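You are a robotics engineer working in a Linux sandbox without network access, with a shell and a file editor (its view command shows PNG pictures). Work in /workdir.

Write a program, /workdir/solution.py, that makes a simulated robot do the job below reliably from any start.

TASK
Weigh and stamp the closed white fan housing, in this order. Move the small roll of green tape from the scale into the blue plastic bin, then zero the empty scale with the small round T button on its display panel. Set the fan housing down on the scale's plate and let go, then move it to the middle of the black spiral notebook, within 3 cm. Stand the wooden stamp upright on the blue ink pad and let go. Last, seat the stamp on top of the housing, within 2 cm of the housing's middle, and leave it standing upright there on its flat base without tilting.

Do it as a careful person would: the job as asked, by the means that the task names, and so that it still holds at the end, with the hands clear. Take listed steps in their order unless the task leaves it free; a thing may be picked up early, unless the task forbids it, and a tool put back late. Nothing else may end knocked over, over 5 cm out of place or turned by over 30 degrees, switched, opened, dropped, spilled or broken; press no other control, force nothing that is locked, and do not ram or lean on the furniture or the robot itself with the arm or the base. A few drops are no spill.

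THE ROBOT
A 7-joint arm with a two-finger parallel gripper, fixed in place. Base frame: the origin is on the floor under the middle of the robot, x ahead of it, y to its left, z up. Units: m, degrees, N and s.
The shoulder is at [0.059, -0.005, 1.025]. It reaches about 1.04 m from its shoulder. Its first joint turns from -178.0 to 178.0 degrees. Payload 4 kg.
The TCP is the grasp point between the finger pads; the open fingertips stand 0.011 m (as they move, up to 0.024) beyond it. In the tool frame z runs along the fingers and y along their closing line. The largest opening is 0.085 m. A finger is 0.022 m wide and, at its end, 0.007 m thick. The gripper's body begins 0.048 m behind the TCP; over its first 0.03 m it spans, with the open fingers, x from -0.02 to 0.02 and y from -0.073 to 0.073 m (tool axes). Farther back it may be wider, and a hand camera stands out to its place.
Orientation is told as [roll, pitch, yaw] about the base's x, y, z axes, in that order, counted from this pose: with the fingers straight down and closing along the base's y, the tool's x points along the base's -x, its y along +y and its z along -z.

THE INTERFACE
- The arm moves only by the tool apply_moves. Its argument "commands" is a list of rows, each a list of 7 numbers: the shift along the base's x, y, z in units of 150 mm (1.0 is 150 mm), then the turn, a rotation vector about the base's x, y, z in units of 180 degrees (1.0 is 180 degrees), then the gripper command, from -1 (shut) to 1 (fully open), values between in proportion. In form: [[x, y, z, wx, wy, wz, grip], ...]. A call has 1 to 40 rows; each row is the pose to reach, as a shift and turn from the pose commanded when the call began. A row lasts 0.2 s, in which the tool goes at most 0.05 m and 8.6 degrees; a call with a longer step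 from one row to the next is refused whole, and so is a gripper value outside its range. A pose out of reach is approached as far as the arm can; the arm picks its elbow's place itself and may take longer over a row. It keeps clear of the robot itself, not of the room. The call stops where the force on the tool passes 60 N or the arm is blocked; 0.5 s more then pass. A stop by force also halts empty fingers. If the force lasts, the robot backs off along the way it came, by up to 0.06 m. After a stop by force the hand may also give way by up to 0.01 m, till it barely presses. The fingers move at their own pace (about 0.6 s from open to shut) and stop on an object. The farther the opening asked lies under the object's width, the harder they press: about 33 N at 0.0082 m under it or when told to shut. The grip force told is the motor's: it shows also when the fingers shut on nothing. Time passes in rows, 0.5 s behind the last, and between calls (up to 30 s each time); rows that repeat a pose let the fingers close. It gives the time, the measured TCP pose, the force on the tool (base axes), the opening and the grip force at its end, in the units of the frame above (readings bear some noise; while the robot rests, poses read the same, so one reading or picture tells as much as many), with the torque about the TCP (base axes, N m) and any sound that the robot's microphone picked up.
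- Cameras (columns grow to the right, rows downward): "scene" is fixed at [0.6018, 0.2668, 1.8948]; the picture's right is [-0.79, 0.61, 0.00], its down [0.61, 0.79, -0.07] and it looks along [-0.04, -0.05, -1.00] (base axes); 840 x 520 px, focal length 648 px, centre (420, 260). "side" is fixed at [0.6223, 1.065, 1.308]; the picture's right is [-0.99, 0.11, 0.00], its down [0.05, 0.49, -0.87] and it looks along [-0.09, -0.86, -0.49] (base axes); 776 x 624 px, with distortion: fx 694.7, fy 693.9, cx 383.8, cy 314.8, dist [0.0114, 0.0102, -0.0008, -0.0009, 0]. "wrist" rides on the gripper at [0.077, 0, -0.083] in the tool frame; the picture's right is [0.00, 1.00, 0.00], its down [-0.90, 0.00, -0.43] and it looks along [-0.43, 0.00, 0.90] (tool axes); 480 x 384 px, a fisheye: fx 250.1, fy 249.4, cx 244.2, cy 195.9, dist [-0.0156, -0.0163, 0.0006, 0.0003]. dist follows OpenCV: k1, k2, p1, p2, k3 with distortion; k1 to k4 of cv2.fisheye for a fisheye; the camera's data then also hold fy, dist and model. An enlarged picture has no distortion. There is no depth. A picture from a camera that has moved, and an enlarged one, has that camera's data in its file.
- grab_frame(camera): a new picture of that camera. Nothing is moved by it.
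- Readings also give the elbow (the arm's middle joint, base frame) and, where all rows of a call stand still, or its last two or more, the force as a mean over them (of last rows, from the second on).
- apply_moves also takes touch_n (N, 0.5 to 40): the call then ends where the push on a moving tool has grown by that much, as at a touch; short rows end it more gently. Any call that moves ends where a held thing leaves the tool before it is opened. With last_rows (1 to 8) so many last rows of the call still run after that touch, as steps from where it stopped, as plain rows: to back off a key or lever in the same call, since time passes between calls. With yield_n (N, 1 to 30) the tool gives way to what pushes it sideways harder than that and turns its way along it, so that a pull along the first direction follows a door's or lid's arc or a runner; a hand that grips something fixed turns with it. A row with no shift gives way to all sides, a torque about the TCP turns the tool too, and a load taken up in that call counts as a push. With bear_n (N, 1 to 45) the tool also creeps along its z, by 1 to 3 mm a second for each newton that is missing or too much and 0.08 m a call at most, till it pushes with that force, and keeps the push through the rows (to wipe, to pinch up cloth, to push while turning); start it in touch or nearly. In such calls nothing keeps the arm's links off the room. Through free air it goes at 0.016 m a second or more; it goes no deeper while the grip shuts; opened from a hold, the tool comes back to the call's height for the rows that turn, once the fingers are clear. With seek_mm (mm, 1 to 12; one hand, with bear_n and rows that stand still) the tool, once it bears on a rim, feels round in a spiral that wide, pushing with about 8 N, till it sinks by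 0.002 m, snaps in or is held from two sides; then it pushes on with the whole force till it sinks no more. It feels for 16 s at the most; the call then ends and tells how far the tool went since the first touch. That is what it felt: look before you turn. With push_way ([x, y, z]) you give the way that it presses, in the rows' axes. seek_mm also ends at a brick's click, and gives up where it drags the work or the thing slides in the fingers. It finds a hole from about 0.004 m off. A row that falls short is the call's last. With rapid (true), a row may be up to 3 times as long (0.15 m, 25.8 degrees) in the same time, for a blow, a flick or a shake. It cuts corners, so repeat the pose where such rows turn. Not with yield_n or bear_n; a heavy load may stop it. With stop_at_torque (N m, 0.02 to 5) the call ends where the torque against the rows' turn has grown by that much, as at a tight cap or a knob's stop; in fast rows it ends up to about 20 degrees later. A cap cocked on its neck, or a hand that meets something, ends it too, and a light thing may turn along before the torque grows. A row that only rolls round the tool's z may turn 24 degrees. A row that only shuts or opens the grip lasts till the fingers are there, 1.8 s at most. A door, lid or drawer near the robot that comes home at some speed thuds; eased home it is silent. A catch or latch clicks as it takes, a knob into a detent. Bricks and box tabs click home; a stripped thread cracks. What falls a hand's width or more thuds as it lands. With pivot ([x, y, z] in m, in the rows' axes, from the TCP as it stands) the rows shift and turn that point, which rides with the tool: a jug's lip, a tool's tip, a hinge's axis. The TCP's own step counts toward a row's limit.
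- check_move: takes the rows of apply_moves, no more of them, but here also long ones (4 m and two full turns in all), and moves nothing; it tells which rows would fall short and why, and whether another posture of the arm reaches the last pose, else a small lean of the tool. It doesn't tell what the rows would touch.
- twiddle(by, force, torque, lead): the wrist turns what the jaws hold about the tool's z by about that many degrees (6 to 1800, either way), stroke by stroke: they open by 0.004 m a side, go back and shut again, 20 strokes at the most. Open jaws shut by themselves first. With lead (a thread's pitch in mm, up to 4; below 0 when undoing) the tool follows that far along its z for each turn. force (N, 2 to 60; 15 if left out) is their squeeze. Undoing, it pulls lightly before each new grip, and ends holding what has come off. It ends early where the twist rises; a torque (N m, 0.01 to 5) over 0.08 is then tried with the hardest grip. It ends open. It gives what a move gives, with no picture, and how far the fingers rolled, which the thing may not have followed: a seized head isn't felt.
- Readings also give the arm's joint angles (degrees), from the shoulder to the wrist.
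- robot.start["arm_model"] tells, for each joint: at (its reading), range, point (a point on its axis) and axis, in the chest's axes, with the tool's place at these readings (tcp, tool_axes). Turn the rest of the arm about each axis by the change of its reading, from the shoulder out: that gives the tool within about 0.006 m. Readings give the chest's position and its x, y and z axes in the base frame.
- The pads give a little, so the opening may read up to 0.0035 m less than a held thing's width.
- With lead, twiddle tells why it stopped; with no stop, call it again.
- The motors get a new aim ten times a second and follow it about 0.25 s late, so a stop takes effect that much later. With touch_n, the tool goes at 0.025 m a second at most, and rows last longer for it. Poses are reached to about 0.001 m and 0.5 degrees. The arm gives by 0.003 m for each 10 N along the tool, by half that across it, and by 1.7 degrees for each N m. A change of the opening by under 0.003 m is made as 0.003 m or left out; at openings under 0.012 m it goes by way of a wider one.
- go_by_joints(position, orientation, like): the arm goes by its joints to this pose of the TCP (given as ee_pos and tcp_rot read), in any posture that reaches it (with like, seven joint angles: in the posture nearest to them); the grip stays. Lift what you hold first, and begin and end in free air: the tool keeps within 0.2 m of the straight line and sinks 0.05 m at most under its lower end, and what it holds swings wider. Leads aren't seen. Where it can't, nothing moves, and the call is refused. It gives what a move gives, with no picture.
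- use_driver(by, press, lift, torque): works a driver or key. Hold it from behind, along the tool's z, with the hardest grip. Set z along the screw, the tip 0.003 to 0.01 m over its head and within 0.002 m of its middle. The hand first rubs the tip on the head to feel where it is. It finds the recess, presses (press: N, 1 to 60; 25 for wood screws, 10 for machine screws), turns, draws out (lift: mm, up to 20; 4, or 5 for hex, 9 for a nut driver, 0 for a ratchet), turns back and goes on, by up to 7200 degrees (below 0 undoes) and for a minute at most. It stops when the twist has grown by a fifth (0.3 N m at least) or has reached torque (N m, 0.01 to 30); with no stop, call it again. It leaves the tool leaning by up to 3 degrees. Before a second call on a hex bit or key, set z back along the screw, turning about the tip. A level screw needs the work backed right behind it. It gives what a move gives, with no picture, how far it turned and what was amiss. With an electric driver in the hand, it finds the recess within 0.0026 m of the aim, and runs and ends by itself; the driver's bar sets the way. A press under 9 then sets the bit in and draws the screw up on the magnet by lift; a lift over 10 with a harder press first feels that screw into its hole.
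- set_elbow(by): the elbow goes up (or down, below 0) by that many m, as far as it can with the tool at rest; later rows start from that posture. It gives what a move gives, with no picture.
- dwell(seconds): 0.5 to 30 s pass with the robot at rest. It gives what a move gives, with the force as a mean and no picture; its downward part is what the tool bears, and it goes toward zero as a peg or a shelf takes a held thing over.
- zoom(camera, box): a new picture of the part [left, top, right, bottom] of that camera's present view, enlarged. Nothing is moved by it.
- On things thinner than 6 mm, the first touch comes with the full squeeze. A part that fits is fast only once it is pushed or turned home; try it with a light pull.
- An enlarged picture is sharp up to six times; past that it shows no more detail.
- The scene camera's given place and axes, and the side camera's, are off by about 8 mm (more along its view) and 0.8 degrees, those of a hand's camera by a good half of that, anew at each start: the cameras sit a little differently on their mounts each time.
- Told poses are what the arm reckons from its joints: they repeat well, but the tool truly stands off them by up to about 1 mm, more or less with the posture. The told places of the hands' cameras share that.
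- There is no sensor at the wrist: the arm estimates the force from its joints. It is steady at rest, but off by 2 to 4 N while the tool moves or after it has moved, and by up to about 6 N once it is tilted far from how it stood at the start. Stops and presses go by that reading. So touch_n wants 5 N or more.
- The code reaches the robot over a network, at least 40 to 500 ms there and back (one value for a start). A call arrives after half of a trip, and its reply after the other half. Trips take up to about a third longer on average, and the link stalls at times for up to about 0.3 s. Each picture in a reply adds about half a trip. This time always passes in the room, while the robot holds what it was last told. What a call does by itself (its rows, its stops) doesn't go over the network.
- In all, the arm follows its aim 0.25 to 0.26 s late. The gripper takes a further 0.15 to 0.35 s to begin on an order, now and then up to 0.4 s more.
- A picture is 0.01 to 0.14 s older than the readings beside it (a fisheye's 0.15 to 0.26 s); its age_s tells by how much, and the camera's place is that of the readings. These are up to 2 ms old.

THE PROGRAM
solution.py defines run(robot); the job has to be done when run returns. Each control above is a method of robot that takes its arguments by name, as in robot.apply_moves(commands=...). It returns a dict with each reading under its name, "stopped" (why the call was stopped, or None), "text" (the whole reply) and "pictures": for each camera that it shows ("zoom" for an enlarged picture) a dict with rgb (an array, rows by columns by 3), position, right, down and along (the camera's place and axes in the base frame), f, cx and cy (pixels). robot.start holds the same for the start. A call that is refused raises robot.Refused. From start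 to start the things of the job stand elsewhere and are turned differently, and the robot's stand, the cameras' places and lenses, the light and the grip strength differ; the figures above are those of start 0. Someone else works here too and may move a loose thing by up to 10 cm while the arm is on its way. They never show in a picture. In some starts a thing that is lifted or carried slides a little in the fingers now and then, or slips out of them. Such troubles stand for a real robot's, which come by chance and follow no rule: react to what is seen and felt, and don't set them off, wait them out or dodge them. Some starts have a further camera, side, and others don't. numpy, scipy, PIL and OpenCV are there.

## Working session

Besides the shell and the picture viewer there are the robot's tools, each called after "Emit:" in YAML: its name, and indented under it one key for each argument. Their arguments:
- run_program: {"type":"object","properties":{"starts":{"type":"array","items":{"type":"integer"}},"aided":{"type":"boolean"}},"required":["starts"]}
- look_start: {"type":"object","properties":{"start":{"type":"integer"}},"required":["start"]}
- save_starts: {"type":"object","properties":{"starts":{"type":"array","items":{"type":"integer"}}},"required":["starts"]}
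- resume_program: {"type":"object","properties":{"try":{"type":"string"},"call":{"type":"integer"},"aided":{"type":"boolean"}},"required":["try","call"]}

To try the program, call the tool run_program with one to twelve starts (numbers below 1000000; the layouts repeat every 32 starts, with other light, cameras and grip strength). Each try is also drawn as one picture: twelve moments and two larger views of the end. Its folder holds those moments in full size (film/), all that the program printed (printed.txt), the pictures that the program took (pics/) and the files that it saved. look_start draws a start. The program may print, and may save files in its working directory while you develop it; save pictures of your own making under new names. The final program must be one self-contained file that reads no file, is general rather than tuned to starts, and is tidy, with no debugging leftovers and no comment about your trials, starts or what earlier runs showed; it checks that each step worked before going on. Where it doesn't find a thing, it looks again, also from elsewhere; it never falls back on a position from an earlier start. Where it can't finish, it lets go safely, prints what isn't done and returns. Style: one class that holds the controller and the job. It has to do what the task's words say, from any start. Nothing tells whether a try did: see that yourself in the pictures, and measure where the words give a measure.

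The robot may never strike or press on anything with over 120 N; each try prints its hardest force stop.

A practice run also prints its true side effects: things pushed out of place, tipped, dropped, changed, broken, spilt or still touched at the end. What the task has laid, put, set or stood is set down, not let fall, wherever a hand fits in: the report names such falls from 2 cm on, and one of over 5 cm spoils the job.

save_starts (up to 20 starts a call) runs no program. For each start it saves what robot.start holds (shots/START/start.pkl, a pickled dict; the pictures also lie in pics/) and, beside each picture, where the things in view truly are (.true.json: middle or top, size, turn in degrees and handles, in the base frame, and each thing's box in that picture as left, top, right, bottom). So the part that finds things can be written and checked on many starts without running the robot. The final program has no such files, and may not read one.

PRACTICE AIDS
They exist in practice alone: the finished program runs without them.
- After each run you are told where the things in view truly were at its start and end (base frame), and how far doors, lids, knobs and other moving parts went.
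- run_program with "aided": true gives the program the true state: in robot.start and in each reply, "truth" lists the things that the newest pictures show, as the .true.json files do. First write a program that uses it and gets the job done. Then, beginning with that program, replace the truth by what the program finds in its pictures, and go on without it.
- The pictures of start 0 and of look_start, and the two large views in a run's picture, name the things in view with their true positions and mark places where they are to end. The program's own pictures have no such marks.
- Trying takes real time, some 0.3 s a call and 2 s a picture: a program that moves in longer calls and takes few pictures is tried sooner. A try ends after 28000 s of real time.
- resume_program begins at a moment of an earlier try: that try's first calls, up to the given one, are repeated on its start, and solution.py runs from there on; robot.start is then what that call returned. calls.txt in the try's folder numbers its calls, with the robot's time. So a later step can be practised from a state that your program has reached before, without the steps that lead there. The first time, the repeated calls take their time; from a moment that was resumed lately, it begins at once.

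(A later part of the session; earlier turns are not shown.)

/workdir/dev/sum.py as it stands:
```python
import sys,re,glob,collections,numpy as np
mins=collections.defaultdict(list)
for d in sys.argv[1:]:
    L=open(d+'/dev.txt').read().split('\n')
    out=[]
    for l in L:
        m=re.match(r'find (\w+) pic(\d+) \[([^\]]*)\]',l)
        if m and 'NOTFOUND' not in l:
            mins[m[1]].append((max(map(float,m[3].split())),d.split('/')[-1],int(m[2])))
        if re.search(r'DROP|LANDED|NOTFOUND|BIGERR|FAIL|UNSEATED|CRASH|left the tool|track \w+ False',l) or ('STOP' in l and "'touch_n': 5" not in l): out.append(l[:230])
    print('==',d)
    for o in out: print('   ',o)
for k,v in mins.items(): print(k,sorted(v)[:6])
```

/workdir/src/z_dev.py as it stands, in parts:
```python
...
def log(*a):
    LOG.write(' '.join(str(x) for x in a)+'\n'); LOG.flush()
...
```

Emit:
run_program:
  starts: [115,116,118,119,120,121,123,124]
  aided: true

```text
start 115: the program ran to its end; ended at 366 s after 158 calls; force stops 0; side effects: stamp tipped; stamp was dropped, not set down; shell belt was dropped, not set down; closed fan housing was let fall 6 cm into its place; picture: runs/018_start115/film.png
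truly, at the start (base frame, m): insulating tape middle [0.529, 0.529, 0.787], turned -45.0 degrees; parts bin middle [0.371, 0.643, 0.793], turned 40.0 degrees; bench scale tare button middle [0.494, 0.416, 0.779], slid to -0.0 (shut 0.0, open 0.002); closed fan housing middle [0.178, 0.78, 0.773], turned -45.0 degrees; bench scale pan top [0.529, 0.529, 0.778], turned -45.0 degrees; log book middle [0.018, 0.573, 0.766], turned 31.0 degrees; rubber stamp middle [0.209, 0.623, 0.798], turned -45.0 degrees; ink pad top [0.231, 0.47, 0.774], turned -105.0 degrees; bench scale middle [0.516, 0.516, 0.769], turned -45.0 degrees; packing carton front flap middle [0.787, 0.32, 0.896], turned to 105.0 degrees (shut 0.0, open 130.0); ink pad middle [0.266, 0.461, 0.768], turned -105.0 degrees; packing carton left flap middle [0.772, 0.487, 0.893], turned to 100.0 degrees (shut 0.0, open 130.0)
truly, at the end (base frame, m): insulating tape middle [0.366, 0.651, 0.773], turned -69.0 degrees; parts bin middle [0.371, 0.643, 0.793], turned 40.0 degrees; bench scale tare button middle [0.494, 0.416, 0.779], slid to -0.0 (shut 0.0, open 0.002); closed fan housing middle [0.018, 0.572, 0.786], turned -59.0 degrees; bench scale pan top [0.529, 0.529, 0.778], turned -45.0 degrees; log book middle [0.018, 0.573, 0.766], turned 31.0 degrees; rubber stamp middle [0.21, 0.42, 0.788], turned 71.0 degrees; ink pad top [0.232, 0.47, 0.774], turned -104.0 degrees; fan wheel middle [0.059, 0.516, 0.785], turned to 16.8 degrees (shut 0.0, open 360.0); ink pad middle [0.267, 0.461, 0.768], turned -104.0 degrees
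truly, parts that move: bench scale tare button slides from 0 (shut) to 2 (open) mm: -0 at the start, -0 to 2 on the way, -0 at the end; packing carton front flap turns from 0 (shut) to 130 (open) degrees: 105 at the start, 105 to 105 on the way, 105 at the end; packing carton left flap turns from 0 (shut) to 130 (open) degrees: 100 at the start, 100 to 100 on the way, 100 at the end; emergency stop slides from 0 (shut) to 5 (open) mm: 0 at the start, 0 to 0 on the way, 0 at the end; reset button slides from 0 (shut) to 4 (open) mm: -0 at the start, -0 to -0 on the way, -0 at the end; speed dial turns from -50 (shut) to 50 (open) degrees: 0 at the start, 0 to 0 on the way, 0 at the end; stop button slides from 0 (shut) to 4 (open) mm: -0 at the start, -0 to -0 on the way, -0 at the end; start button slides from 0 (shut) to 4 (open) mm: -0 at the start, -0 to -0 on the way, -0 at the end
The tape slipped out of the fingers.
The housing slipped out of the fingers.
The housing slipped out of the fingers.
The stamp slipped out of the fingers.
Stopped: the stamp was not found. Not done: stand the stamp on the ink pad; seat the stamp on the housing.

start 116: the program ran to its end; ended at 530 s after 232 calls; force stops 0; side effects: none; picture: runs/018_start116/film.png
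truly, at the start (base frame, m): insulating tape middle [0.564, 0.494, 0.787], turned -45.0 degrees; parts bin middle [0.511, 0.722, 0.793], turned 104.0 degrees; bench scale tare button middle [0.529, 0.381, 0.779], slid to -0.0 (shut 0.0, open 0.002); closed fan housing middle [0.33, 0.58, 0.773], turned -45.0 degrees; bench scale pan top [0.564, 0.494, 0.778], turned -45.0 degrees; log book middle [0.063, 0.557, 0.766], turned 133.0 degrees; rubber stamp middle [0.2, 0.49, 0.798], turned -45.0 degrees; ink pad top [0.263, 0.359, 0.774], turned -60.0 degrees; ink pad middle [0.294, 0.377, 0.768], turned -60.0 degrees; bench scale middle [0.551, 0.481, 0.769], turned -45.0 degrees; packing carton front flap middle [0.822, 0.285, 0.896], turned to 105.0 degrees (shut 0.0, open 130.0)
truly, at the end (base frame, m): insulating tape middle [0.499, 0.73, 0.773], turned 110.0 degrees; parts bin middle [0.511, 0.723, 0.793], turned 104.0 degrees; bench scale tare button middle [0.529, 0.381, 0.779], slid to -0.0 (shut 0.0, open 0.002); closed fan housing middle [0.061, 0.559, 0.786], turned 43.0 degrees; bench scale pan top [0.564, 0.494, 0.778], turned -45.0 degrees; log book middle [0.063, 0.557, 0.766], turned 133.0 degrees; rubber stamp middle [0.063, 0.566, 0.837], turned 43.0 degrees; ink pad top [0.267, 0.358, 0.774], turned -58.0 degrees; fan wheel middle [0.109, 0.61, 0.785], turned to 3.2 degrees (shut 0.0, open 360.0); ink pad middle [0.298, 0.377, 0.768], turned -58.0 degrees; battery lead middle [0.078, 0.872, 0.762]; green-ringed battery plug middle [0.14, 0.887, 0.762], turned -8.0 degrees; lot card middle [-0.177, 0.813, 0.761], turned -45.0 degrees; white-ringed battery plug middle [0.033, 0.924, 0.762], turned 65.0 degrees; battery lead middle [0.003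, 0.926, 0.762]
truly, parts that move: bench scale tare button slides from 0 (shut) to 2 (open) mm: -0 at the start, -0 to 2 on the way, -0 at the end; packing carton front flap turns from 0 (shut) to 130 (open) degrees: 105 at the start, 105 to 105 on the way, 105 at the end; fan wheel turns from 0 (shut) to 360 (open) degrees: 0 at the start, -0.4 to 3.2 on the way, 3.2 at the end; packing carton left flap turns from 0 (shut) to 130 (open) degrees: 100 at the start, 100 to 100 on the way, 100 at the end; emergency stop slides from 0 (shut) to 5 (open) mm: 0 at the start, 0 to 0 on the way, 0 at the end; reset button slides from 0 (shut) to 4 (open) mm: -0 at the start, -0 to -0 on the way, -0 at the end; speed dial turns from -50 (shut) to 50 (open) degrees: 0 at the start, 0 to 0 on the way, 0 at the end; stop button slides from 0 (shut) to 4 (open) mm: -0 at the start, -0 to -0 on the way, -0 at the end
The tape slipped out of the fingers.
The housing slipped out of the fingers.
The housing slipped out of the fingers.
The stamp slipped out of the fingers.
The stamp slipped out of the fingers.
The job is done.

start 118: the program ran to its end; ended at 357 s after 153 calls; force stops 0; side effects: stamp tipped; picture: runs/018_start118/film.png
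truly, at the start (base frame, m): insulating tape middle [0.564, 0.494, 0.787], turned -45.0 degrees; parts bin middle [0.343, 0.614, 0.793], turned -156.0 degrees; bench scale tare button middle [0.529, 0.381, 0.779], slid to -0.0 (shut 0.0, open 0.002); closed fan housing middle [0.14, 0.739, 0.773], turned -45.0 degrees; bench scale pan top [0.564, 0.494, 0.778], turned -45.0 degrees; log book middle [0.014, 0.597, 0.766], turned -150.0 degrees; rubber stamp middle [0.213, 0.426, 0.798], turned -45.0 degrees; ink pad top [0.396, 0.33, 0.774], turned 129.0 degrees; ink pad middle [0.368, 0.307, 0.768], turned 129.0 degrees; bench scale middle [0.551, 0.481, 0.769], turned -45.0 degrees
truly, at the end (base frame, m): insulating tape middle [0.348, 0.606, 0.773], turned -15.0 degrees; parts bin middle [0.343, 0.614, 0.793], turned -156.0 degrees; bench scale tare button middle [0.529, 0.381, 0.779], slid to -0.0 (shut 0.0, open 0.002); closed fan housing middle [0.013, 0.597, 0.786], turned -60.0 degrees; bench scale pan top [0.564, 0.494, 0.778], turned -45.0 degrees; log book middle [0.014, 0.597, 0.766], turned -150.0 degrees; rubber stamp middle [0.416, 0.278, 0.788], turned 126.0 degrees; ink pad top [0.396, 0.33, 0.774], turned 129.0 degrees; fan wheel middle [0.052, 0.539, 0.785], turned to 1.3 degrees (shut 0.0, open 360.0); ink pad middle [0.368, 0.307, 0.768], turned 129.0 degrees
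truly, parts that move: bench scale tare button slides from 0 (shut) to 2 (open) mm: -0 at the start, -0 to 2 on the way, -0 at the end; speed dial turns from -50 (shut) to 50 (open) degrees: 0 at the start, 0 to 0 on the way, 0 at the end; emergency stop slides from 0 (shut) to 5 (open) mm: 0 at the start, 0 to 0 on the way, 0 at the end; reset button slides from 0 (shut) to 4 (open) mm: -0 at the start, -0 to -0 on the way, -0 at the end; packing carton left flap turns from 0 (shut) to 130 (open) degrees: 100 at the start, 100 to 100 on the way, 100 at the end; stop button slides from 0 (shut) to 4 (open) mm: -0 at the start, -0 to -0 on the way, -0 at the end; start button slides from 0 (shut) to 4 (open) mm: -0 at the start, -0 to -0 on the way, -0 at the end; fan wheel turns from 0 (shut) to 360 (open) degrees: 0 at the start, -1.5 to 2 on the way, 1.3 at the end
The tape slipped out of the fingers.
The housing slipped out of the fingers.
The housing slipped out of the fingers.
The stamp slipped out of the fingers.
Stopped: the stamp was not found. Not done: stand the stamp on the ink pad; seat the stamp on the housing.

start 119: the program ran to its end; ended at 383 s after 152 calls; force stops 0; side effects: stamp tipped; stamp was dropped, not set down; picture: runs/018_start119/film.png
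truly, at the start (base frame, m): insulating tape middle [0.698, 0.05, 0.787], turned -90.0 degrees; parts bin middle [0.731, 0.282, 0.793], turned 83.0 degrees; bench scale tare button middle [0.594, -0.005, 0.779], slid to -0.0 (shut 0.0, open 0.002); closed fan housing middle [0.61, 0.465, 0.773], turned -90.0 degrees; bench scale pan top [0.698, 0.05, 0.778], turned -90.0 degrees; log book middle [0.424, 0.58, 0.766], turned -146.0 degrees; rubber stamp middle [0.399, 0.212, 0.798], turned -90.0 degrees; ink pad top [0.413, 0.045, 0.774], turned -16.0 degrees; fan wheel middle [0.616, 0.396, 0.772], turned to 0.0 degrees (shut 0.0, open 360.0); ink pad middle [0.423, 0.08, 0.768], turned -16.0 degrees; bench scale middle [0.68, 0.05, 0.769], turned -90.0 degrees
truly, at the end (base frame, m): insulating tape middle [0.713, 0.281, 0.773], turned 42.0 degrees; parts bin middle [0.731, 0.283, 0.793], turned 83.0 degrees; bench scale tare button middle [0.594, -0.005, 0.779], slid to -0.0 (shut 0.0, open 0.002); closed fan housing middle [0.424, 0.58, 0.786], turned -71.0 degrees; bench scale pan top [0.698, 0.05, 0.778], turned -90.0 degrees; log book middle [0.424, 0.58, 0.766], turned -146.0 degrees; rubber stamp middle [0.484, 0.137, 0.779], turned -73.0 degrees; ink pad top [0.413, 0.045, 0.774], turned -16.0 degrees; bench scale middle [0.68, 0.05, 0.769], turned -90.0 degrees; ink pad middle [0.423, 0.079, 0.768], turned -16.0 degrees; speed dial middle [0.916, 0.108, 0.875], turned to 0.0 degrees (shut -50.0, open 50.0); main switch middle [0.917, 0.205, 0.871], turned to 0.0 degrees (shut 0.0, open 90.0); start button middle [0.921, 0.135, 0.823], slid to -0.0 (shut 0.0, open 0.004); stop button middle [0.921, 0.08, 0.823], slid to -0.0 (shut 0.0, open 0.004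); fan wheel middle [0.451, 0.516, 0.785], turned to -1.4 degrees (shut 0.0, open 360.0); emergency stop middle [0.911, 0.002, 0.843], slid to 0.0 (shut 0.0, open 0.005)
truly, parts that move: bench scale tare button slides from 0 (shut) to 2 (open) mm: -0 at the start, -0 to 2 on the way, -0 at the end; fan wheel turns from 0 (shut) to 360 (open) degrees: 0 at the start, -1.4 to 0 on the way, -1.4 at the end; speed dial turns from -50 (shut) to 50 (open) degrees: 0 at the start, 0 to 0 on the way, 0 at the end; reset button slides from 0 (shut) to 4 (open) mm: -0 at the start, -0 to -0 on the way, -0 at the end; emergency stop slides from 0 (shut) to 5 (open) mm: 0 at the start, 0 to 0 on the way, 0 at the end; packing carton left flap turns from 0 (shut) to 130 (open) degrees: 100 at the start, 100 to 100 on the way, 100 at the end; stop button slides from 0 (shut) to 4 (open) mm: -0 at the start, -0 to -0 on the way, -0 at the end; start button slides from 0 (shut) to 4 (open) mm: -0 at the start, -0 to -0 on the way, -0 at the end
The tape slipped out of the fingers.
The housing slipped out of the fingers.
The housing slipped out of the fingers.
The stamp slipped out of the fingers.
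Stopped: the arm could not get through (it fell short). Not done: stand the stamp on the ink pad; seat the stamp on the housing.

start 120: the program ran to its end; ended at 366 s after 132 calls; force stops 0; side effects: shell belt tipped; picture: runs/018_start120/film.png
truly, at the start (base frame, m): insulating tape middle [0.698, 0.0, 0.787], turned -90.0 degrees; parts bin middle [0.756, 0.263, 0.793], turned -97.0 degrees; bench scale tare button middle [0.594, -0.055, 0.779], slid to -0.0 (shut 0.0, open 0.002); closed fan housing middle [0.581, 0.287, 0.773], turned -90.0 degrees; bench scale pan top [0.698, 0.0, 0.778], turned -90.0 degrees; log book middle [0.386, 0.473, 0.766], turned 148.0 degrees; rubber stamp middle [0.486, 0.287, 0.798], turned -90.0 degrees; ink pad top [0.395, -0.097, 0.774], turned 9.0 degrees; ink pad middle [0.389, -0.061, 0.768], turned 9.0 degrees; bench scale middle [0.68, 0.0, 0.769], turned -90.0 degrees; fan wheel middle [0.586, 0.218, 0.772], turned to -0.0 degrees (shut 0.0, open 360.0); packing carton front flap middle [0.733, -0.33, 0.896], turned to 105.0 degrees (shut 0.0, open 130.0); packing carton left flap middle [0.84, -0.202, 0.893], turned to 100.0 degrees (shut 0.0, open 130.0)
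truly, at the end (base frame, m): insulating tape middle [0.739, 0.265, 0.773], turned 27.0 degrees; parts bin middle [0.756, 0.263, 0.793], turned -97.0 degrees; bench scale tare button middle [0.594, -0.055, 0.779], slid to -0.0 (shut 0.0, open 0.002); closed fan housing middle [0.465, 0.306, 0.784], turned -101.0 degrees; bench scale pan top [0.698, 0.0, 0.778], turned -90.0 degrees; log book middle [0.386, 0.473, 0.766], turned 148.0 degrees; rubber stamp middle [0.501, 0.285, 0.798], turned -88.0 degrees; ink pad top [0.395, -0.097, 0.774], turned 9.0 degrees
truly, parts that move: bench scale tare button slides from 0 (shut) to 2 (open) mm: -0 at the start, -0 to 2 on the way, -0 at the end; fan wheel turns from 0 (shut) to 360 (open) degrees: -0 at the start, -6.5 to -0 on the way, -6.5 at the end; packing carton front flap turns from 0 (shut) to 130 (open) degrees: 105 at the start, 105 to 105 on the way, 105 at the end; packing carton left flap turns from 0 (shut) to 130 (open) degrees: 100 at the start, 100 to 100 on the way, 100 at the end; reset button slides from 0 (shut) to 4 (open) mm: -0 at the start, -0 to -0 on the way, -0 at the end; speed dial turns from -50 (shut) to 50 (open) degrees: 0 at the start, 0 to 0 on the way, 0 at the end; emergency stop slides from 0 (shut) to 5 (open) mm: 0 at the start, 0 to 0 on the way, 0 at the end; stop button slides from 0 (shut) to 4 (open) mm: -0 at the start, -0 to -0 on the way, -0 at the end
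The tape slipped out of the fingers.
The housing slipped out of the fingers.
The housing slipped out of the fingers.
The housing slipped out of the fingers.
Stopped: the housing was not found. Not done: move the housing to the notebook; stand the stamp on the ink pad; seat the stamp on the housing.

start 121: the program ran to its end; ended at 428 s after 226 calls; force stops 0; side effects: none; picture: runs/018_start121/film.png
truly, at the start (base frame, m): insulating tape middle [0.698, 0.0, 0.787], turned -90.0 degrees; parts bin middle [0.732, 0.241, 0.793], turned 156.0 degrees; bench scale tare button middle [0.594, -0.055, 0.779], slid to -0.0 (shut 0.0, open 0.002); closed fan housing middle [0.652, 0.459, 0.773], turned -90.0 degrees; bench scale pan top [0.698, 0.0, 0.778], turned -90.0 degrees; log book middle [0.416, 0.545, 0.766], turned -45.0 degrees; rubber stamp middle [0.535, 0.352, 0.798], turned -90.0 degrees; ink pad top [0.361, 0.168, 0.774], turned -144.0 degrees; ink pad middle [0.382, 0.139, 0.768], turned -144.0 degrees
truly, at the end (base frame, m): insulating tape middle [0.73, 0.261, 0.773], turned -109.0 degrees; parts bin middle [0.732, 0.241, 0.793], turned 156.0 degrees; bench scale tare button middle [0.594, -0.055, 0.779], slid to -0.0 (shut 0.0, open 0.002); closed fan housing middle [0.417, 0.544, 0.786], turned -135.0 degrees; bench scale pan top [0.698, 0.0, 0.778], turned -90.0 degrees; log book middle [0.416, 0.545, 0.766], turned -45.0 degrees; rubber stamp middle [0.415, 0.535, 0.837], turned -135.0 degrees; ink pad top [0.361, 0.168, 0.774], turned -144.0 degrees; fan wheel middle [0.371, 0.491, 0.785], turned to -3.1 degrees (shut 0.0, open 360.0); lot card middle [0.4, 0.75, 0.761], turned -90.0 degrees; battery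 lead middle [0.622, 0.612, 0.762]; battery lead middle [0.607, 0.702, 0.762]; white-ringed battery plug middle [0.627, 0.68, 0.762], turned 20.0 degrees; green-ringed battery plug middle [0.677, 0.578, 0.762], turned -53.0 degrees; green-ringed battery middle [0.735, 0.63, 0.769], turned -177.0 degrees; ink pad middle [0.382, 0.139, 0.768], turned -144.0 degrees
truly, parts that move: bench scale tare button slides from 0 (shut) to 2 (open) mm: -0 at the start, -0 to 2 on the way, -0 at the end; speed dial turns from -50 (shut) to 50 (open) degrees: 0 at the start, 0 to 0 on the way, 0 at the end; reset button slides from 0 (shut) to 4 (open) mm: -0 at the start, -0 to -0 on the way, -0 at the end; emergency stop slides from 0 (shut) to 5 (open) mm: 0 at the start, 0 to 0 on the way, 0 at the end; packing carton left flap turns from 0 (shut) to 130 (open) degrees: 100 at the start, 100 to 100 on the way, 100 at the end; stop button slides from 0 (shut) to 4 (open) mm: -0 at the start, -0 to -0 on the way, -0 at the end; main switch turns from 0 (shut) to 90 (open) degrees: 0 at the start, 0 to 0 on the way, 0 at the end; start button slides from 0 (shut) to 4 (open) mm: -0 at the start, -0 to -0 on the way, -0 at the end
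The tape slipped out of the fingers.
The housing slipped out of the fingers.
The housing slipped out of the fingers.
The stamp slipped out of the fingers.
The stamp slipped out of the fingers.
The job is done.

start 123: the program ran to its end; ended at 403 s after 208 calls; force stops 0; side effects: stamp tipped; shell belt was dropped, not set down; closed fan housing was let fall 6 cm into its place; picture: runs/018_start123/film.png
truly, at the start (base frame, m): insulating tape middle [0.529, 0.6, 0.787], turned -45.0 degrees; parts bin middle [0.378, 0.819, 0.793], turned 172.0 degrees; bench scale tare button middle [0.494, 0.487, 0.779], slid to -0.0 (shut 0.0, open 0.002); closed fan housing middle [0.148, 0.825, 0.773], turned -45.0 degrees; bench scale pan top [0.529, 0.6, 0.778], turned -45.0 degrees; log book middle [0.069, 0.615, 0.766], turned 121.0 degrees; rubber stamp middle [0.356, 0.536, 0.798], turned -45.0 degrees; ink pad top [0.309, 0.375, 0.774], turned 172.0 degrees; ink pad middle [0.304, 0.34, 0.768], turned 172.0 degrees
truly, at the end (base frame, m): insulating tape middle [0.37, 0.82, 0.773], turned -17.0 degrees; parts bin middle [0.378, 0.819, 0.793], turned 172.0 degrees; bench scale tare button middle [0.494, 0.487, 0.779], slid to -0.0 (shut 0.0, open 0.002); closed fan housing middle [0.067, 0.616, 0.786], turned -150.0 degrees; bench scale pan top [0.529, 0.6, 0.778], turned -45.0 degrees; log book middle [0.069, 0.615, 0.766], turned 121.0 degrees; rubber stamp middle [0.317, 0.302, 0.784], turned 176.0 degrees; ink pad top [0.308, 0.375, 0.774], turned 173.0 degrees; fan wheel middle [0.009, 0.577, 0.785], turned to 0.5 degrees (shut 0.0, open 360.0); ink pad middle [0.303, 0.339, 0.768], turned 173.0 degrees
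truly, parts that move: bench scale tare button slides from 0 (shut) to 2 (open) mm: -0 at the start, -0 to 2 on the way, -0 at the end; packing carton left flap turns from 0 (shut) to 130 (open) degrees: 100 at the start, 100 to 100 on the way, 100 at the end; emergency stop slides from 0 (shut) to 5 (open) mm: 0 at the start, 0 to 0 on the way, 0 at the end; reset button slides from 0 (shut) to 4 (open) mm: -0 at the start, -0 to -0 on the way, -0 at the end; speed dial turns from -50 (shut) to 50 (open) degrees: 0 at the start, 0 to 0 on the way, 0 at the end; stop button slides from 0 (shut) to 4 (open) mm: -0 at the start, -0 to -0 on the way, -0 at the end; start button slides from 0 (shut) to 4 (open) mm: -0 at the start, -0 to -0 on the way, -0 at the end; fan wheel turns from 0 (shut) to 360 (open) degrees: 0 at the start, -1.4 to 0.6 on the way, 0.5 at the end
The tape slipped out of the fingers.
The housing slipped out of the fingers.
The housing slipped out of the fingers.
The stamp slipped out of the fingers.
The stamp slipped out of the fingers.
Stopped: the stamp was not found. Not done: seat the stamp on the housing.

start 124: the program ran to its end; ended at 547 s after 242 calls; force stops 0; side effects: none; picture: runs/018_start124/film.png
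truly, at the start (base frame, m): insulating tape middle [0.748, 0.0, 0.787], turned -90.0 degrees; parts bin middle [0.746, 0.202, 0.793], turned -100.0 degrees; bench scale tare button middle [0.644, -0.055, 0.779], slid to -0.0 (shut 0.0, open 0.002); closed fan housing middle [0.553, 0.344, 0.773], turned -90.0 degrees; bench scale pan top [0.748, 0.0, 0.778], turned -90.0 degrees; log book middle [0.405, 0.435, 0.766], turned -179.0 degrees; rubber stamp middle [0.432, 0.206, 0.798], turned -90.0 degrees; ink pad top [0.406, -0.047, 0.774], turned -112.0 degrees; ink pad middle [0.44, -0.06, 0.768], turned -112.0 degrees; packing carton front flap middle [0.783, -0.33, 0.896], turned to 105.0 degrees (shut 0.0, open 130.0)
truly, at the end (base frame, m): insulating tape middle [0.755, 0.201, 0.773], turned -31.0 degrees; parts bin middle [0.746, 0.202, 0.793], turned -100.0 degrees; bench scale tare button middle [0.644, -0.055, 0.779], slid to -0.0 (shut 0.0, open 0.002); closed fan housing middle [0.404, 0.434, 0.786], turned -89.0 degrees; bench scale pan top [0.748, 0.0, 0.778], turned -90.0 degrees; log book middle [0.405, 0.435, 0.766], turned -179.0 degrees; rubber stamp middle [0.409, 0.427, 0.837], turned -88.0 degrees; ink pad top [0.406, -0.047, 0.774], turned -112.0 degrees; fan wheel middle [0.411, 0.365, 0.785], turned to -1.9 degrees (shut 0.0, open 360.0); lot card middle [0.45, 0.75, 0.761], turned -90.0 degrees; battery lead middle [0.672, 0.612, 0.762]; green-ringed battery plug middle [0.727, 0.578, 0.762], turned -53.0 degrees; battery lead middle [0.657, 0.702, 0.762]
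truly, parts that move: bench scale tare button slides from 0 (shut) to 2 (open) mm: -0 at the start, -0 to 2 on the way, -0 at the end; packing carton front flap turns from 0 (shut) to 130 (open) degrees: 105 at the start, 105 to 105 on the way, 105 at the end; packing carton left flap turns from 0 (shut) to 130 (open) degrees: 100 at the start, 100 to 100 on the way, 100 at the end; reset button slides from 0 (shut) to 4 (open) mm: -0 at the start, -0 to -0 on the way, -0 at the end; emergency stop slides from 0 (shut) to 5 (open) mm: 0 at the start, 0 to 0 on the way, 0 at the end; speed dial turns from -50 (shut) to 50 (open) degrees: 0 at the start, 0 to 0 on the way, 0 at the end; stop button slides from 0 (shut) to 4 (open) mm: -0 at the start, -0 to -0 on the way, -0 at the end; start button slides from 0 (shut) to 4 (open) mm: -0 at the start, -0 to -0 on the way, -0 at the end
The tape slipped out of the fingers.
The housing slipped out of the fingers.
The housing slipped out of the fingers.
The stamp slipped out of the fingers.
The stamp slipped out of the fingers.
The job is done.
```

```bash
cd /workdir && python dev/sum.py runs/018_start* | grep -v "'touch_n': 7} ee=.*w=0.0 " | grep -v "^    put \|find stamp pic.*NOTFOUND" | cut -c1-170
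```

```text
== runs/018_start115
    DROP tape at [0.261 0.508 0.842] height 0.083 tilt 0
    LANDED [('insulating tape', [0.256, 0.491, 0.786], 0, -48.0)]
    DROP housing at [0.023 0.559 0.862] height 0.103 tilt 0
    LANDED [('closed fan housing', [0.027, 0.57, 0.786], 0, -43.0)]
    DROP housing at [0.12  0.516 0.859] height 0.099 tilt 0
    LANDED [('closed fan housing', [0.151, 0.519, 0.781], 24, -101.0)]
    find housing pic36 [ 0.93  0.73  0.42 -0.12] 0.7s NOTFOUND
    find housing pic37 [ 0.96  0.89  0.81 -0.18] 11.2s NOTFOUND
    find housing pic38 [ 0.67  0.88  0.59 -0.22] 1.0s NOTFOUND
    DROP stamp at [0.229 0.49  0.804] height 0.045 tilt 0
    LANDED [('rubber stamp', [0.21, 0.42, 0.788], 122, 71.0)]
== runs/018_start116
    DROP tape at [0.525 0.671 0.857] height 0.098 tilt 13
    LANDED [('insulating tape', [0.6, 0.576, 0.787], 180, 47.0)]
    find tape pic9 [0.41 0.19 0.41 0.03] 0.2s NOTFOUND
    find tape pic10 [0.51 0.26 0.29 0.22] 0.2s NOTFOUND
    DROP housing at [0.461 0.501 0.843] height 0.083 tilt 0
    LANDED [('closed fan housing', [0.466, 0.506, 0.791], 0, -72.0)]
    DROP housing at [0.24  0.619 0.808] height 0.049 tilt 0
    LANDED [('closed fan housing', [0.251, 0.611, 0.773], 0, 161.0)]
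    DROP stamp at [0.254 0.378 0.805] height 0.045 tilt 0
    LANDED [('rubber stamp', [0.327, 0.41, 0.782], 86, -76.0)]
      #150 t=353.4 n=8  ee=[0.2444, 0.355, 0.8508] err=[ 14.6   5.5 -48.5] w=0.0597 F=[1.2, 2.9, -0.7] j=[60, 71, -66, 135, 96, 118, -176] STOP it fell short 
    DROP stamp at [0.077 0.551 0.829] height 0.07 tilt 0
    LANDED [('rubber stamp', [0.079, 0.482, 0.795], 108, 86.0)]
    find pad pic77 [0.24 0.   0.   0.  ] 0.2s NOTFOUND
== runs/018_start118
    DROP tape at [0.509 0.464 0.805] height 0.045 tilt 0
    LANDED [('insulating tape', [0.542, 0.476, 0.787], 0, -48.0)]
    DROP housing at [0.143 0.734 0.851] height 0.091 tilt 0
    LANDED [('closed fan housing', [0.14, 0.73, 0.773], 0, -43.0)]
    DROP housing at [0.171 0.531 0.861] height 0.101 tilt 0
    LANDED [('closed fan housing', [0.167, 0.528, 0.773], 0, -146.0)]
    DROP stamp at [0.377 0.34  0.805] height 0.045 tilt 0
    LANDED [('rubber stamp', [0.416, 0.278, 0.788], 122, 126.0)]
== runs/018_start119
    find notebook pic0 [0.95 0.98 1.02] 25.6s NOTFOUND
    DROP tape at [0.744 0.256 0.851] height 0.091 tilt 0
    LANDED [('insulating tape', [0.7, 0.299, 0.773], 180, 64.0)]
    DROP housing at [0.616 0.083 0.807] height 0.047 tilt 2
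    LANDED [('closed fan housing', [0.596, 0.088, 0.791], 0, -151.0)]
    DROP housing at [0.481 0.309 0.812] height 0.052 tilt 0
    LANDED [('closed fan housing', [0.482, 0.269, 0.773], 0, -76.0)]
    DROP stamp at [0.403 0.155 0.805] height 0.045 tilt 0
    LANDED [('rubber stamp', [0.484, 0.137, 0.779], 98, -73.0)]
    find stamp pic57 [0.99 1.03 0.75 1.56 0.69 0.47 1.   0.76 0.88 0.76] 0.3s at [0.4469 0.1263 0.7718] yaw 107 tilt 90 d=4.4 ERR [-0.4  0.6 -7.2] truetilt 98 BIGERR
      #146 t=380.1 n=11  ee=[0.553, 0.1598, 0.8908] err=[-9.6 -2.1 47.9] w=0.0605 F=[2.0, -3.3, 0.1] j=[18, 67, 0, 31, 0, 117, 0] STOP it fell short 
      #147 t=381.5 n=10  ee=[0.5531, 0.1589, 0.9037] err=[-9.5 -3.  60.8] w=0.0605 F=[1.8, -3.3, -0.3] j=[18, 65, 3, 32, -3, 117, 1] STOP it fell short 
      #148 t=382.8 n=7  ee=[0.5529, 0.159, 0.9085] err=[ -0.2   0.1 -51.7] w=0.0605 F=[1.6, -2.9, 0.2] j=[17, 65, 0, 32, 0, 118, 0] STOP it fell short 
== runs/018_start120
    DROP tape at [ 0.711 -0.006  0.806] height 0.047 tilt 2
    LANDED [('insulating tape', [0.704, -0.011, 0.787], 0, -71.0)]
    DROP housing at [0.632 0.035 0.804] height 0.045 tilt 0
    LANDED [('closed fan housing', [0.63, 0.033, 0.792], 1, -117.0)]
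    DROP housing at [0.395 0.305 0.837] height 0.078 tilt 0
    LANDED [('closed fan housing', [0.393, 0.278, 0.78], 5, -95.0)]
    find housing pic36 [ 1.66  1.04  0.34 -0.1 ] 1.1s at [0.3918 0.2786 0.7625] yaw -94 tilt 0 d=78.8 ERR [-1.2  0.6 -5. ] truetilt 5 BIGERR
    find housing pic38 [1.6  0.78 0.86 1.5 ] 0.8s at [0.3939 0.2829 0.7654] yaw -95 tilt 0 d=5.6 ERR [ 0.9  4.9 -2.1] truetilt 5 BIGERR
      #109 t=258.9 n=15  ee=[0.386, 0.3593, 0.8989] err=[ 10.2 -92.7  70.6] w=0.0389 F=[-1.1, 0.8, 1.3] j=[13, 42, -56, 95, 39, 59, -10] STOP stopped in row 7: the held t
    find housing pic41 [ 0.54  0.55  0.54 -0.47] 0.9s NOTFOUND
    find housing pic42 [0.69 1.1  0.94 0.3 ] 15.3s NOTFOUND
    find housing pic43 [ 0.54  0.46  0.5  -0.46] 1.9s NOTFOUND
    find housing pic44 [ 1.06  0.85  0.81 -0.45] 16.2s NOTFOUND
    find housing pic45 [0.83 0.51 0.72 0.26] 3.9s NOTFOUND
    find housing pic46 [ 1.08  0.76  0.9  -0.45] 16.3s NOTFOUND
    find housing pic47 [ 1.1   0.68  0.57 -0.56] 5.0s NOTFOUND
    find housing pic48 [1.1  0.76 0.79 0.29] 16.7s NOTFOUND
    find housing pic49 [ 0.56  0.17  0.29 -0.48] 2.4s NOTFOUND
    find housing pic50 [ 1.1   0.76  0.8  -0.46] 11.9s NOTFOUND
    find housing pic51 [ 0.65  0.74  0.82 -0.44] 2.9s NOTFOUND
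== runs/018_start121
    DROP tape at [0.574 0.221 0.84 ] height 0.081 tilt 0
    LANDED [('insulating tape', [0.573, 0.186, 0.769], 0, -100.0)]
    DROP housing at [0.631 0.4   0.854] height 0.095 tilt 2
    LANDED [('closed fan housing', [0.626, 0.4, 0.773], 0, -96.0)]
    DROP housing at [0.398 0.324 0.874] height 0.115 tilt 0
    LANDED [('closed fan housing', [0.38, 0.3, 0.773], 0, -133.0)]
    DROP stamp at [0.409 0.219 0.804] height 0.045 tilt 0
    LANDED [('rubber stamp', [0.424, 0.232, 0.798], 0, -123.0)]
    DROP stamp at [0.379 0.289 0.806] height 0.047 tilt 0
    LANDED [('rubber stamp', [0.339, 0.307, 0.775], 89, -138.0)]
== runs/018_start123
    DROP tape at [0.364 0.763 0.858] height 0.098 tilt 12
    LANDED [('insulating tape', [0.402, 0.661, 0.769], 180, 40.0)]
    find tape pic9 [0.3  0.33 0.26 0.03] 0.4s NOTFOUND
    find tape pic10 [0.26 0.29 0.4  0.34] 0.4s NOTFOUND
    DROP housing at [0.438 0.462 0.825] height 0.065 tilt 0
    LANDED [('closed fan housing', [0.43, 0.44, 0.784], 7, -127.0)]
    find housing pic28 [1.53 0.8  0.79 0.33] 1.1s at [0.4306 0.4405 0.7613] yaw -127 tilt 0 d=78.1 ERR [  0.6   0.5 -10.2] truetilt 7 BIGERR
    find housing pic32 [1.38 0.49 0.63 1.41] 0.9s at [0.4305 0.4427 0.763 ] yaw -126 tilt 0 d=3.0 ERR [ 0.5  2.7 -8.5] truetilt 7 BIGERR
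    DROP housing at [0.068 0.618 0.825] height 0.065 tilt 0
    LANDED [('closed fan housing', [0.058, 0.625, 0.786], 0, -152.0)]
    DROP stamp at [0.336 0.473 0.805] height 0.045 tilt 0
    LANDED [('rubber stamp', [0.378, 0.446, 0.775], 89, -126.0)]
    pick stamp PICKFAIL
    DROP stamp at [0.31  0.379 0.805] height 0.045 tilt 0
    LANDED [('rubber stamp', [0.317, 0.302, 0.784], 101, 176.0)]
== runs/018_start124
    DROP tape at [0.745 0.001 0.804] height 0.045 tilt 0
    LANDED [('insulating tape', [0.744, 0.005, 0.787], 0, -83.0)]
    DROP housing at [0.631 0.003 0.804] height 0.045 tilt 0
    LANDED [('closed fan housing', [0.608, 0.011, 0.788], 13, -139.0)]
    find housing pic24 [1.39 0.92 0.78 0.36] 0.9s at [0.6014 0.0168 0.7589] yaw -134 tilt 0 d=92.9 ERR [ -6.6   5.8 -16.6] truetilt 13 BIGERR
    find housing pic26 [1.4  1.11 0.68 1.14] 0.8s at [0.6121 0.0131 0.7731] yaw -142 tilt 0 d=19.5 ERR [ 4.1  2.1 -2.4] truetilt 13 BIGERR
    pick housing PICKFAIL
    find housing pic29 [1.56 1.19 0.86 1.44] 0.8s at [0.6077 0.0149 0.765 ] yaw -137 tilt 0 d=10.4 ERR [ -0.3   3.9 -10.5] truetilt 13 BIGERR
    find housing pic31 [1.16 0.77 1.07 1.34] 1.2s at [0.609  0.0133 0.7665] yaw -139 tilt 0 d=3.0 ERR [ 1.   2.3 -9. ] truetilt 13 BIGERR
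    DROP housing at [0.523 0.204 0.861] height 0.102 tilt 0
    LANDED [('closed fan housing', [0.527, 0.192, 0.773], 0, -90.0)]
    DROP stamp at [0.417 0.08  0.804] height 0.045 tilt 0
    LANDED [('rubber stamp', [0.419, 0.097, 0.798], 0, -106.0)]
    DROP stamp at [0.407 0.358 0.826] height 0.066 tilt 0
    LANDED [('rubber stamp', [0.395, 0.262, 0.775], 89, 18.0)]
scale [(1.53, '018_start115', 15), (1.58, '018_start124', 15), (1.58, '018_start124', 27), (1.59, '018_start118', 15), (1.59, '018_start121', 16), (1.61, '018_start118', 
notebook [(1.23, '018_start118', 40), (1.28, '018_start123', 41), (1.31, '018_start118', 42), (1.33, '018_start121', 41), (1.34, '018_start115', 43), (1.35, '018_start116
pad [(1.47, '018_start118', 49), (1.51, '018_start116', 51), (1.52, '018_start116', 56), (1.53, '018_start124', 85), (1.54, '018_start124', 48), (1.54, '018_start124', 65
bin [(1.47, '018_start118', 11), (1.56, '018_start118', 13), (1.57, '018_start115', 11), (1.59, '018_start118', 7), (1.61, '018_start118', 2), (1.66, '018_start120', 2)]
housing [(1.34, '018_start121', 82), (1.34, '018_start124', 31), (1.39, '018_start124', 24), (1.4, '018_start124', 26), (1.41, '018_start123', 32), (1.43, '018_start115',
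tape [(1.66, '018_start119', 0), (1.69, '018_start123', 11), (1.7, '018_start119', 10), (1.73, '018_start116', 11), (1.74, '018_start123', 4), (1.75, '018_start115', 10)]
stamp [(1.18, '018_start116', 75), (1.19, '018_start116', 72), (1.22, '018_start116', 53), (1.25, '018_start123', 56), (1.27, '018_start123', 61), (1.28, '018_start116', 
```

```bash
cd /workdir && cat > dev/pics.py <<'EOF'
# usage: pics.py OUT run:pic run:pic ...
import pickle,sys,cv2,numpy as np,functools
@functools.lru_cache(None)
def L(r): return pickle.load(open(f'runs/{r}/log.pkl','rb'))
ims=[]
for a in sys.argv[2:]:
    r,i=a.split(':'); e=L(r)[int(i)]
    im=cv2.resize(e['pic']['rgb'][:,:,::-1].copy(),(400,320),interpolation=cv2.INTER_AREA)
    cv2.putText(im,f"{a} {e['name']} {e['held'] or ''}",(3,14),0,0.5,(0,255,255),1); ims.append(im)
while len(ims)%4: ims.append(np.zeros_like(ims[0]))
cv2.imwrite(sys.argv[1],np.vstack([np.hstack(ims[i:i+4]) for i in range(0,len(ims),4)]))
EOF
for s in 115 118 123; do echo $s; grep -A6 "LANDED.*stamp" runs/018_start$s/dev.txt | grep "find stamp" | cut -c1-150; grep "find stamp.*NOTFOUND" runs/018_start$s/dev.txt | head -3; done; sed -n '/LANDED.*housing.*0.393/,/pic41/p' runs/018_start120/dev.txt | cut -c1-200; sed -n '/LANDED.*housing.*0.151/,/put housing/p' runs/018_start115/dev.txt | grep -v "^  #" | cut -c1-200
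```

```text
115
find stamp pic54 [ 0.82  0.47  0.54  0.52  0.44  0.43  0.84  0.55  0.71 -0.11] 0.3s NOTFOUND
find stamp pic55 [1.01 0.93 0.88 0.65 1.03 0.7  1.14 0.97 0.87 0.01] 1.9s NOTFOUND
find stamp pic54 [ 0.82  0.47  0.54  0.52  0.44  0.43  0.84  0.55  0.71 -0.11] 0.3s NOTFOUND
find stamp pic55 [1.01 0.93 0.88 0.65 1.03 0.7  1.14 0.97 0.87 0.01] 1.9s NOTFOUND
find stamp pic56 [ 0.84  0.62  0.6   0.47  0.51  0.46  0.72  0.64  0.83 -0.12] 0.5s NOTFOUND
118
find stamp pic51 [ 0.72  0.84  0.72  0.59  0.49  0.47  0.8   0.74  0.55 -0.08] 0.4s NOTFOUND
find stamp pic52 [ 1.03  0.94  0.92  0.67  0.9   0.63  1.11  1.02  0.95 -0.06] 2.8s NOTFOUND
find stamp pic51 [ 0.72  0.84  0.72  0.59  0.49  0.47  0.8   0.74  0.55 -0.08] 0.4s NOTFOUND
find stamp pic52 [ 1.03  0.94  0.92  0.67  0.9   0.63  1.11  1.02  0.95 -0.06] 2.8s NOTFOUND
find stamp pic53 [ 0.84  0.87  0.56  0.49  0.47  0.61  0.87  0.55  0.74 -0.07] 0.6s NOTFOUND
123
find stamp pic56 [0.99 0.96 0.86 1.25 0.7  0.57 0.82 0.92 0.79 0.03] 0.3s at [0.346  0.4701 0.7723] yaw 53 tilt 90 d=94.8 ERR [-1.1  1.2 -2.7] truetil
find stamp pic76 [ 0.76  0.76  0.67  0.6   0.69  0.58  0.87  0.85  0.83 -0.16] 0.4s NOTFOUND
find stamp pic77 [ 1.07  0.95  0.87  0.94  0.5   0.77  0.9   0.96  0.84 -0.07] 1.6s NOTFOUND
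find stamp pic76 [ 0.76  0.76  0.67  0.6   0.69  0.58  0.87  0.85  0.83 -0.16] 0.4s NOTFOUND
find stamp pic77 [ 1.07  0.95  0.87  0.94  0.5   0.77  0.9   0.96  0.84 -0.07] 1.6s NOTFOUND
find stamp pic78 [ 0.66  0.73  0.73  0.78  0.74  0.6   0.82  0.85  0.63 -0.15] 0.7s NOTFOUND
LANDED [('closed fan housing', [0.393, 0.278, 0.78], 5, -95.0)]
put housing PUTFAIL
  #97 t=238.2 n=7  ee=[0.3655, 0.4447, 0.9185] err=[ 0.1 -0.1 -0.7] w=0.0847 F=[0.8, 0.2, 1.0] j=[30, 46, -50, 77, 35, 72, -26]  
find notebook pic34 [1.53 1.17 1.15 1.53] 0.4s at [0.3853 0.4738 0.7592] yaw 147 tilt 0 d=0.2 ERR [-0.7  0.8 -0.3] truetilt 0
  #100 t=241.2 n=7  ee=[0.3673, 0.3299, 0.9319] err=[ 0.4 -0.3 -0.3] w=0.0847 F=[-2.4, 2.8, 3.1] j=[14, 36, -52, 94, 30, 66, -27]  
find housing pic36 [ 1.66  1.04  0.34 -0.1 ] 1.1s at [0.3918 0.2786 0.7625] yaw -94 tilt 0 d=78.8 ERR [-1.2  0.6 -5. ] truetilt 5 BIGERR
obstacles housing 0
grasp housing [0.023 0.006 0.026] head 180 lean [-5.  0.] 0.2s
  #103 t=245.2 n=10  ee=[0.3943, 0.2489, 0.8635] err=[-0.7  0.3  0.4] w=0.0641 F=[0.4, 1.8, 4.2] j=[-6, 42, -62, 109, 44, 52, 10]  
  #104 t=248.1 n=11 {'touch_n': 10} ee=[0.3961, 0.251, 0.8332] err=[ 0.9 -0.2  0. ] w=0.0641 F=[-0.7, 1.4, 4.6] j=[-4, 45, -58, 111, 48, 48, 7]  
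find housing pic38 [1.6  0.78 0.86 1.5 ] 0.8s at [0.3939 0.2829 0.7654] yaw -95 tilt 0 d=5.6 ERR [ 0.9  4.9 -2.1] truetilt 5 BIGERR
  #106 t=252.6 n=14 {'touch_n': 8} ee=[0.3968, 0.2592, 0.7912] err=[-0.6 -0.2 -0. ] w=0.0641 F=[-0.7, 0.2, 4.1] j=[1, 48, -52, 112, 53, 42, 2]  
  #107 t=254.6 n=2  ee=[0.3968, 0.2592, 0.7915] err=[0.  0.  0.3] w=0.0531 F=[-0.6, 0.6, 4.1] j=[1, 48, -52, 112, 53, 42, 2]  
  #108 t=256.6 n=7  ee=[0.3969, 0.2577, 0.8112] err=[ 0.3  0.3 -0.2] w=0.0531 F=[0.7, 0.0, 0.8] j=[-1, 47, -55, 111, 51, 45, 3]  
pick housing True
detour [[0.4, 0.26, 84.8], [0.39, 0.34, 73.55], [0.38, 0.37, 67.92], [0.38, 0.45, 56.68]] 0.3s
  #109 t=258.9 n=15  ee=[0.386, 0.3593, 0.8989] err=[ 10.2 -92.7  70.6] w=0.0389 F=[-1.1, 0.8, 1.3] j=[13, 42, -56, 95, 39, 59, -10] STOP stopped in row 7: the held thing left the tool; the commanded 
put housing PUTFAIL
  #110 t=260.9 n=7  ee=[0.3652, 0.4446, 0.9189] err=[-0.3 -0.3 -0.3] w=0.0853 F=[0.3, -0.4, -0.2] j=[31, 46, -49, 76, 34, 72, -25]  
find notebook pic39 [1.52 1.16 1.13 1.52] 0.4s at [0.3853 0.4737 0.7592] yaw 147 tilt 0 d=0.1 ERR [-0.7  0.7 -0.3] truetilt 0
  #113 t=263.9 n=7  ee=[0.3664, 0.3561, 0.9327] err=[ 0.1 -0.3  0.5] w=0.0853 F=[0.9, 3.1, 1.8] j=[19, 38, -51, 90, 31, 67, -27]  
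find housing pic41 [ 0.54  0.55  0.54 -0.47] 0.9s NOTFOUND
LANDED [('closed fan housing', [0.151, 0.519, 0.781], 24, -101.0)]
put housing PUTFAIL
```

```bash
cd /workdir && python dev/pics.py /tmp/m.png 018_start115:54 018_start118:51 018_start123:76 018_start119:57 018_start120:36 018_start120:38 018_start120:41 018_start115:36 018_start116:53 018_start116:72 018_start124:24 018_start123:28
```

```text
(no output)
```

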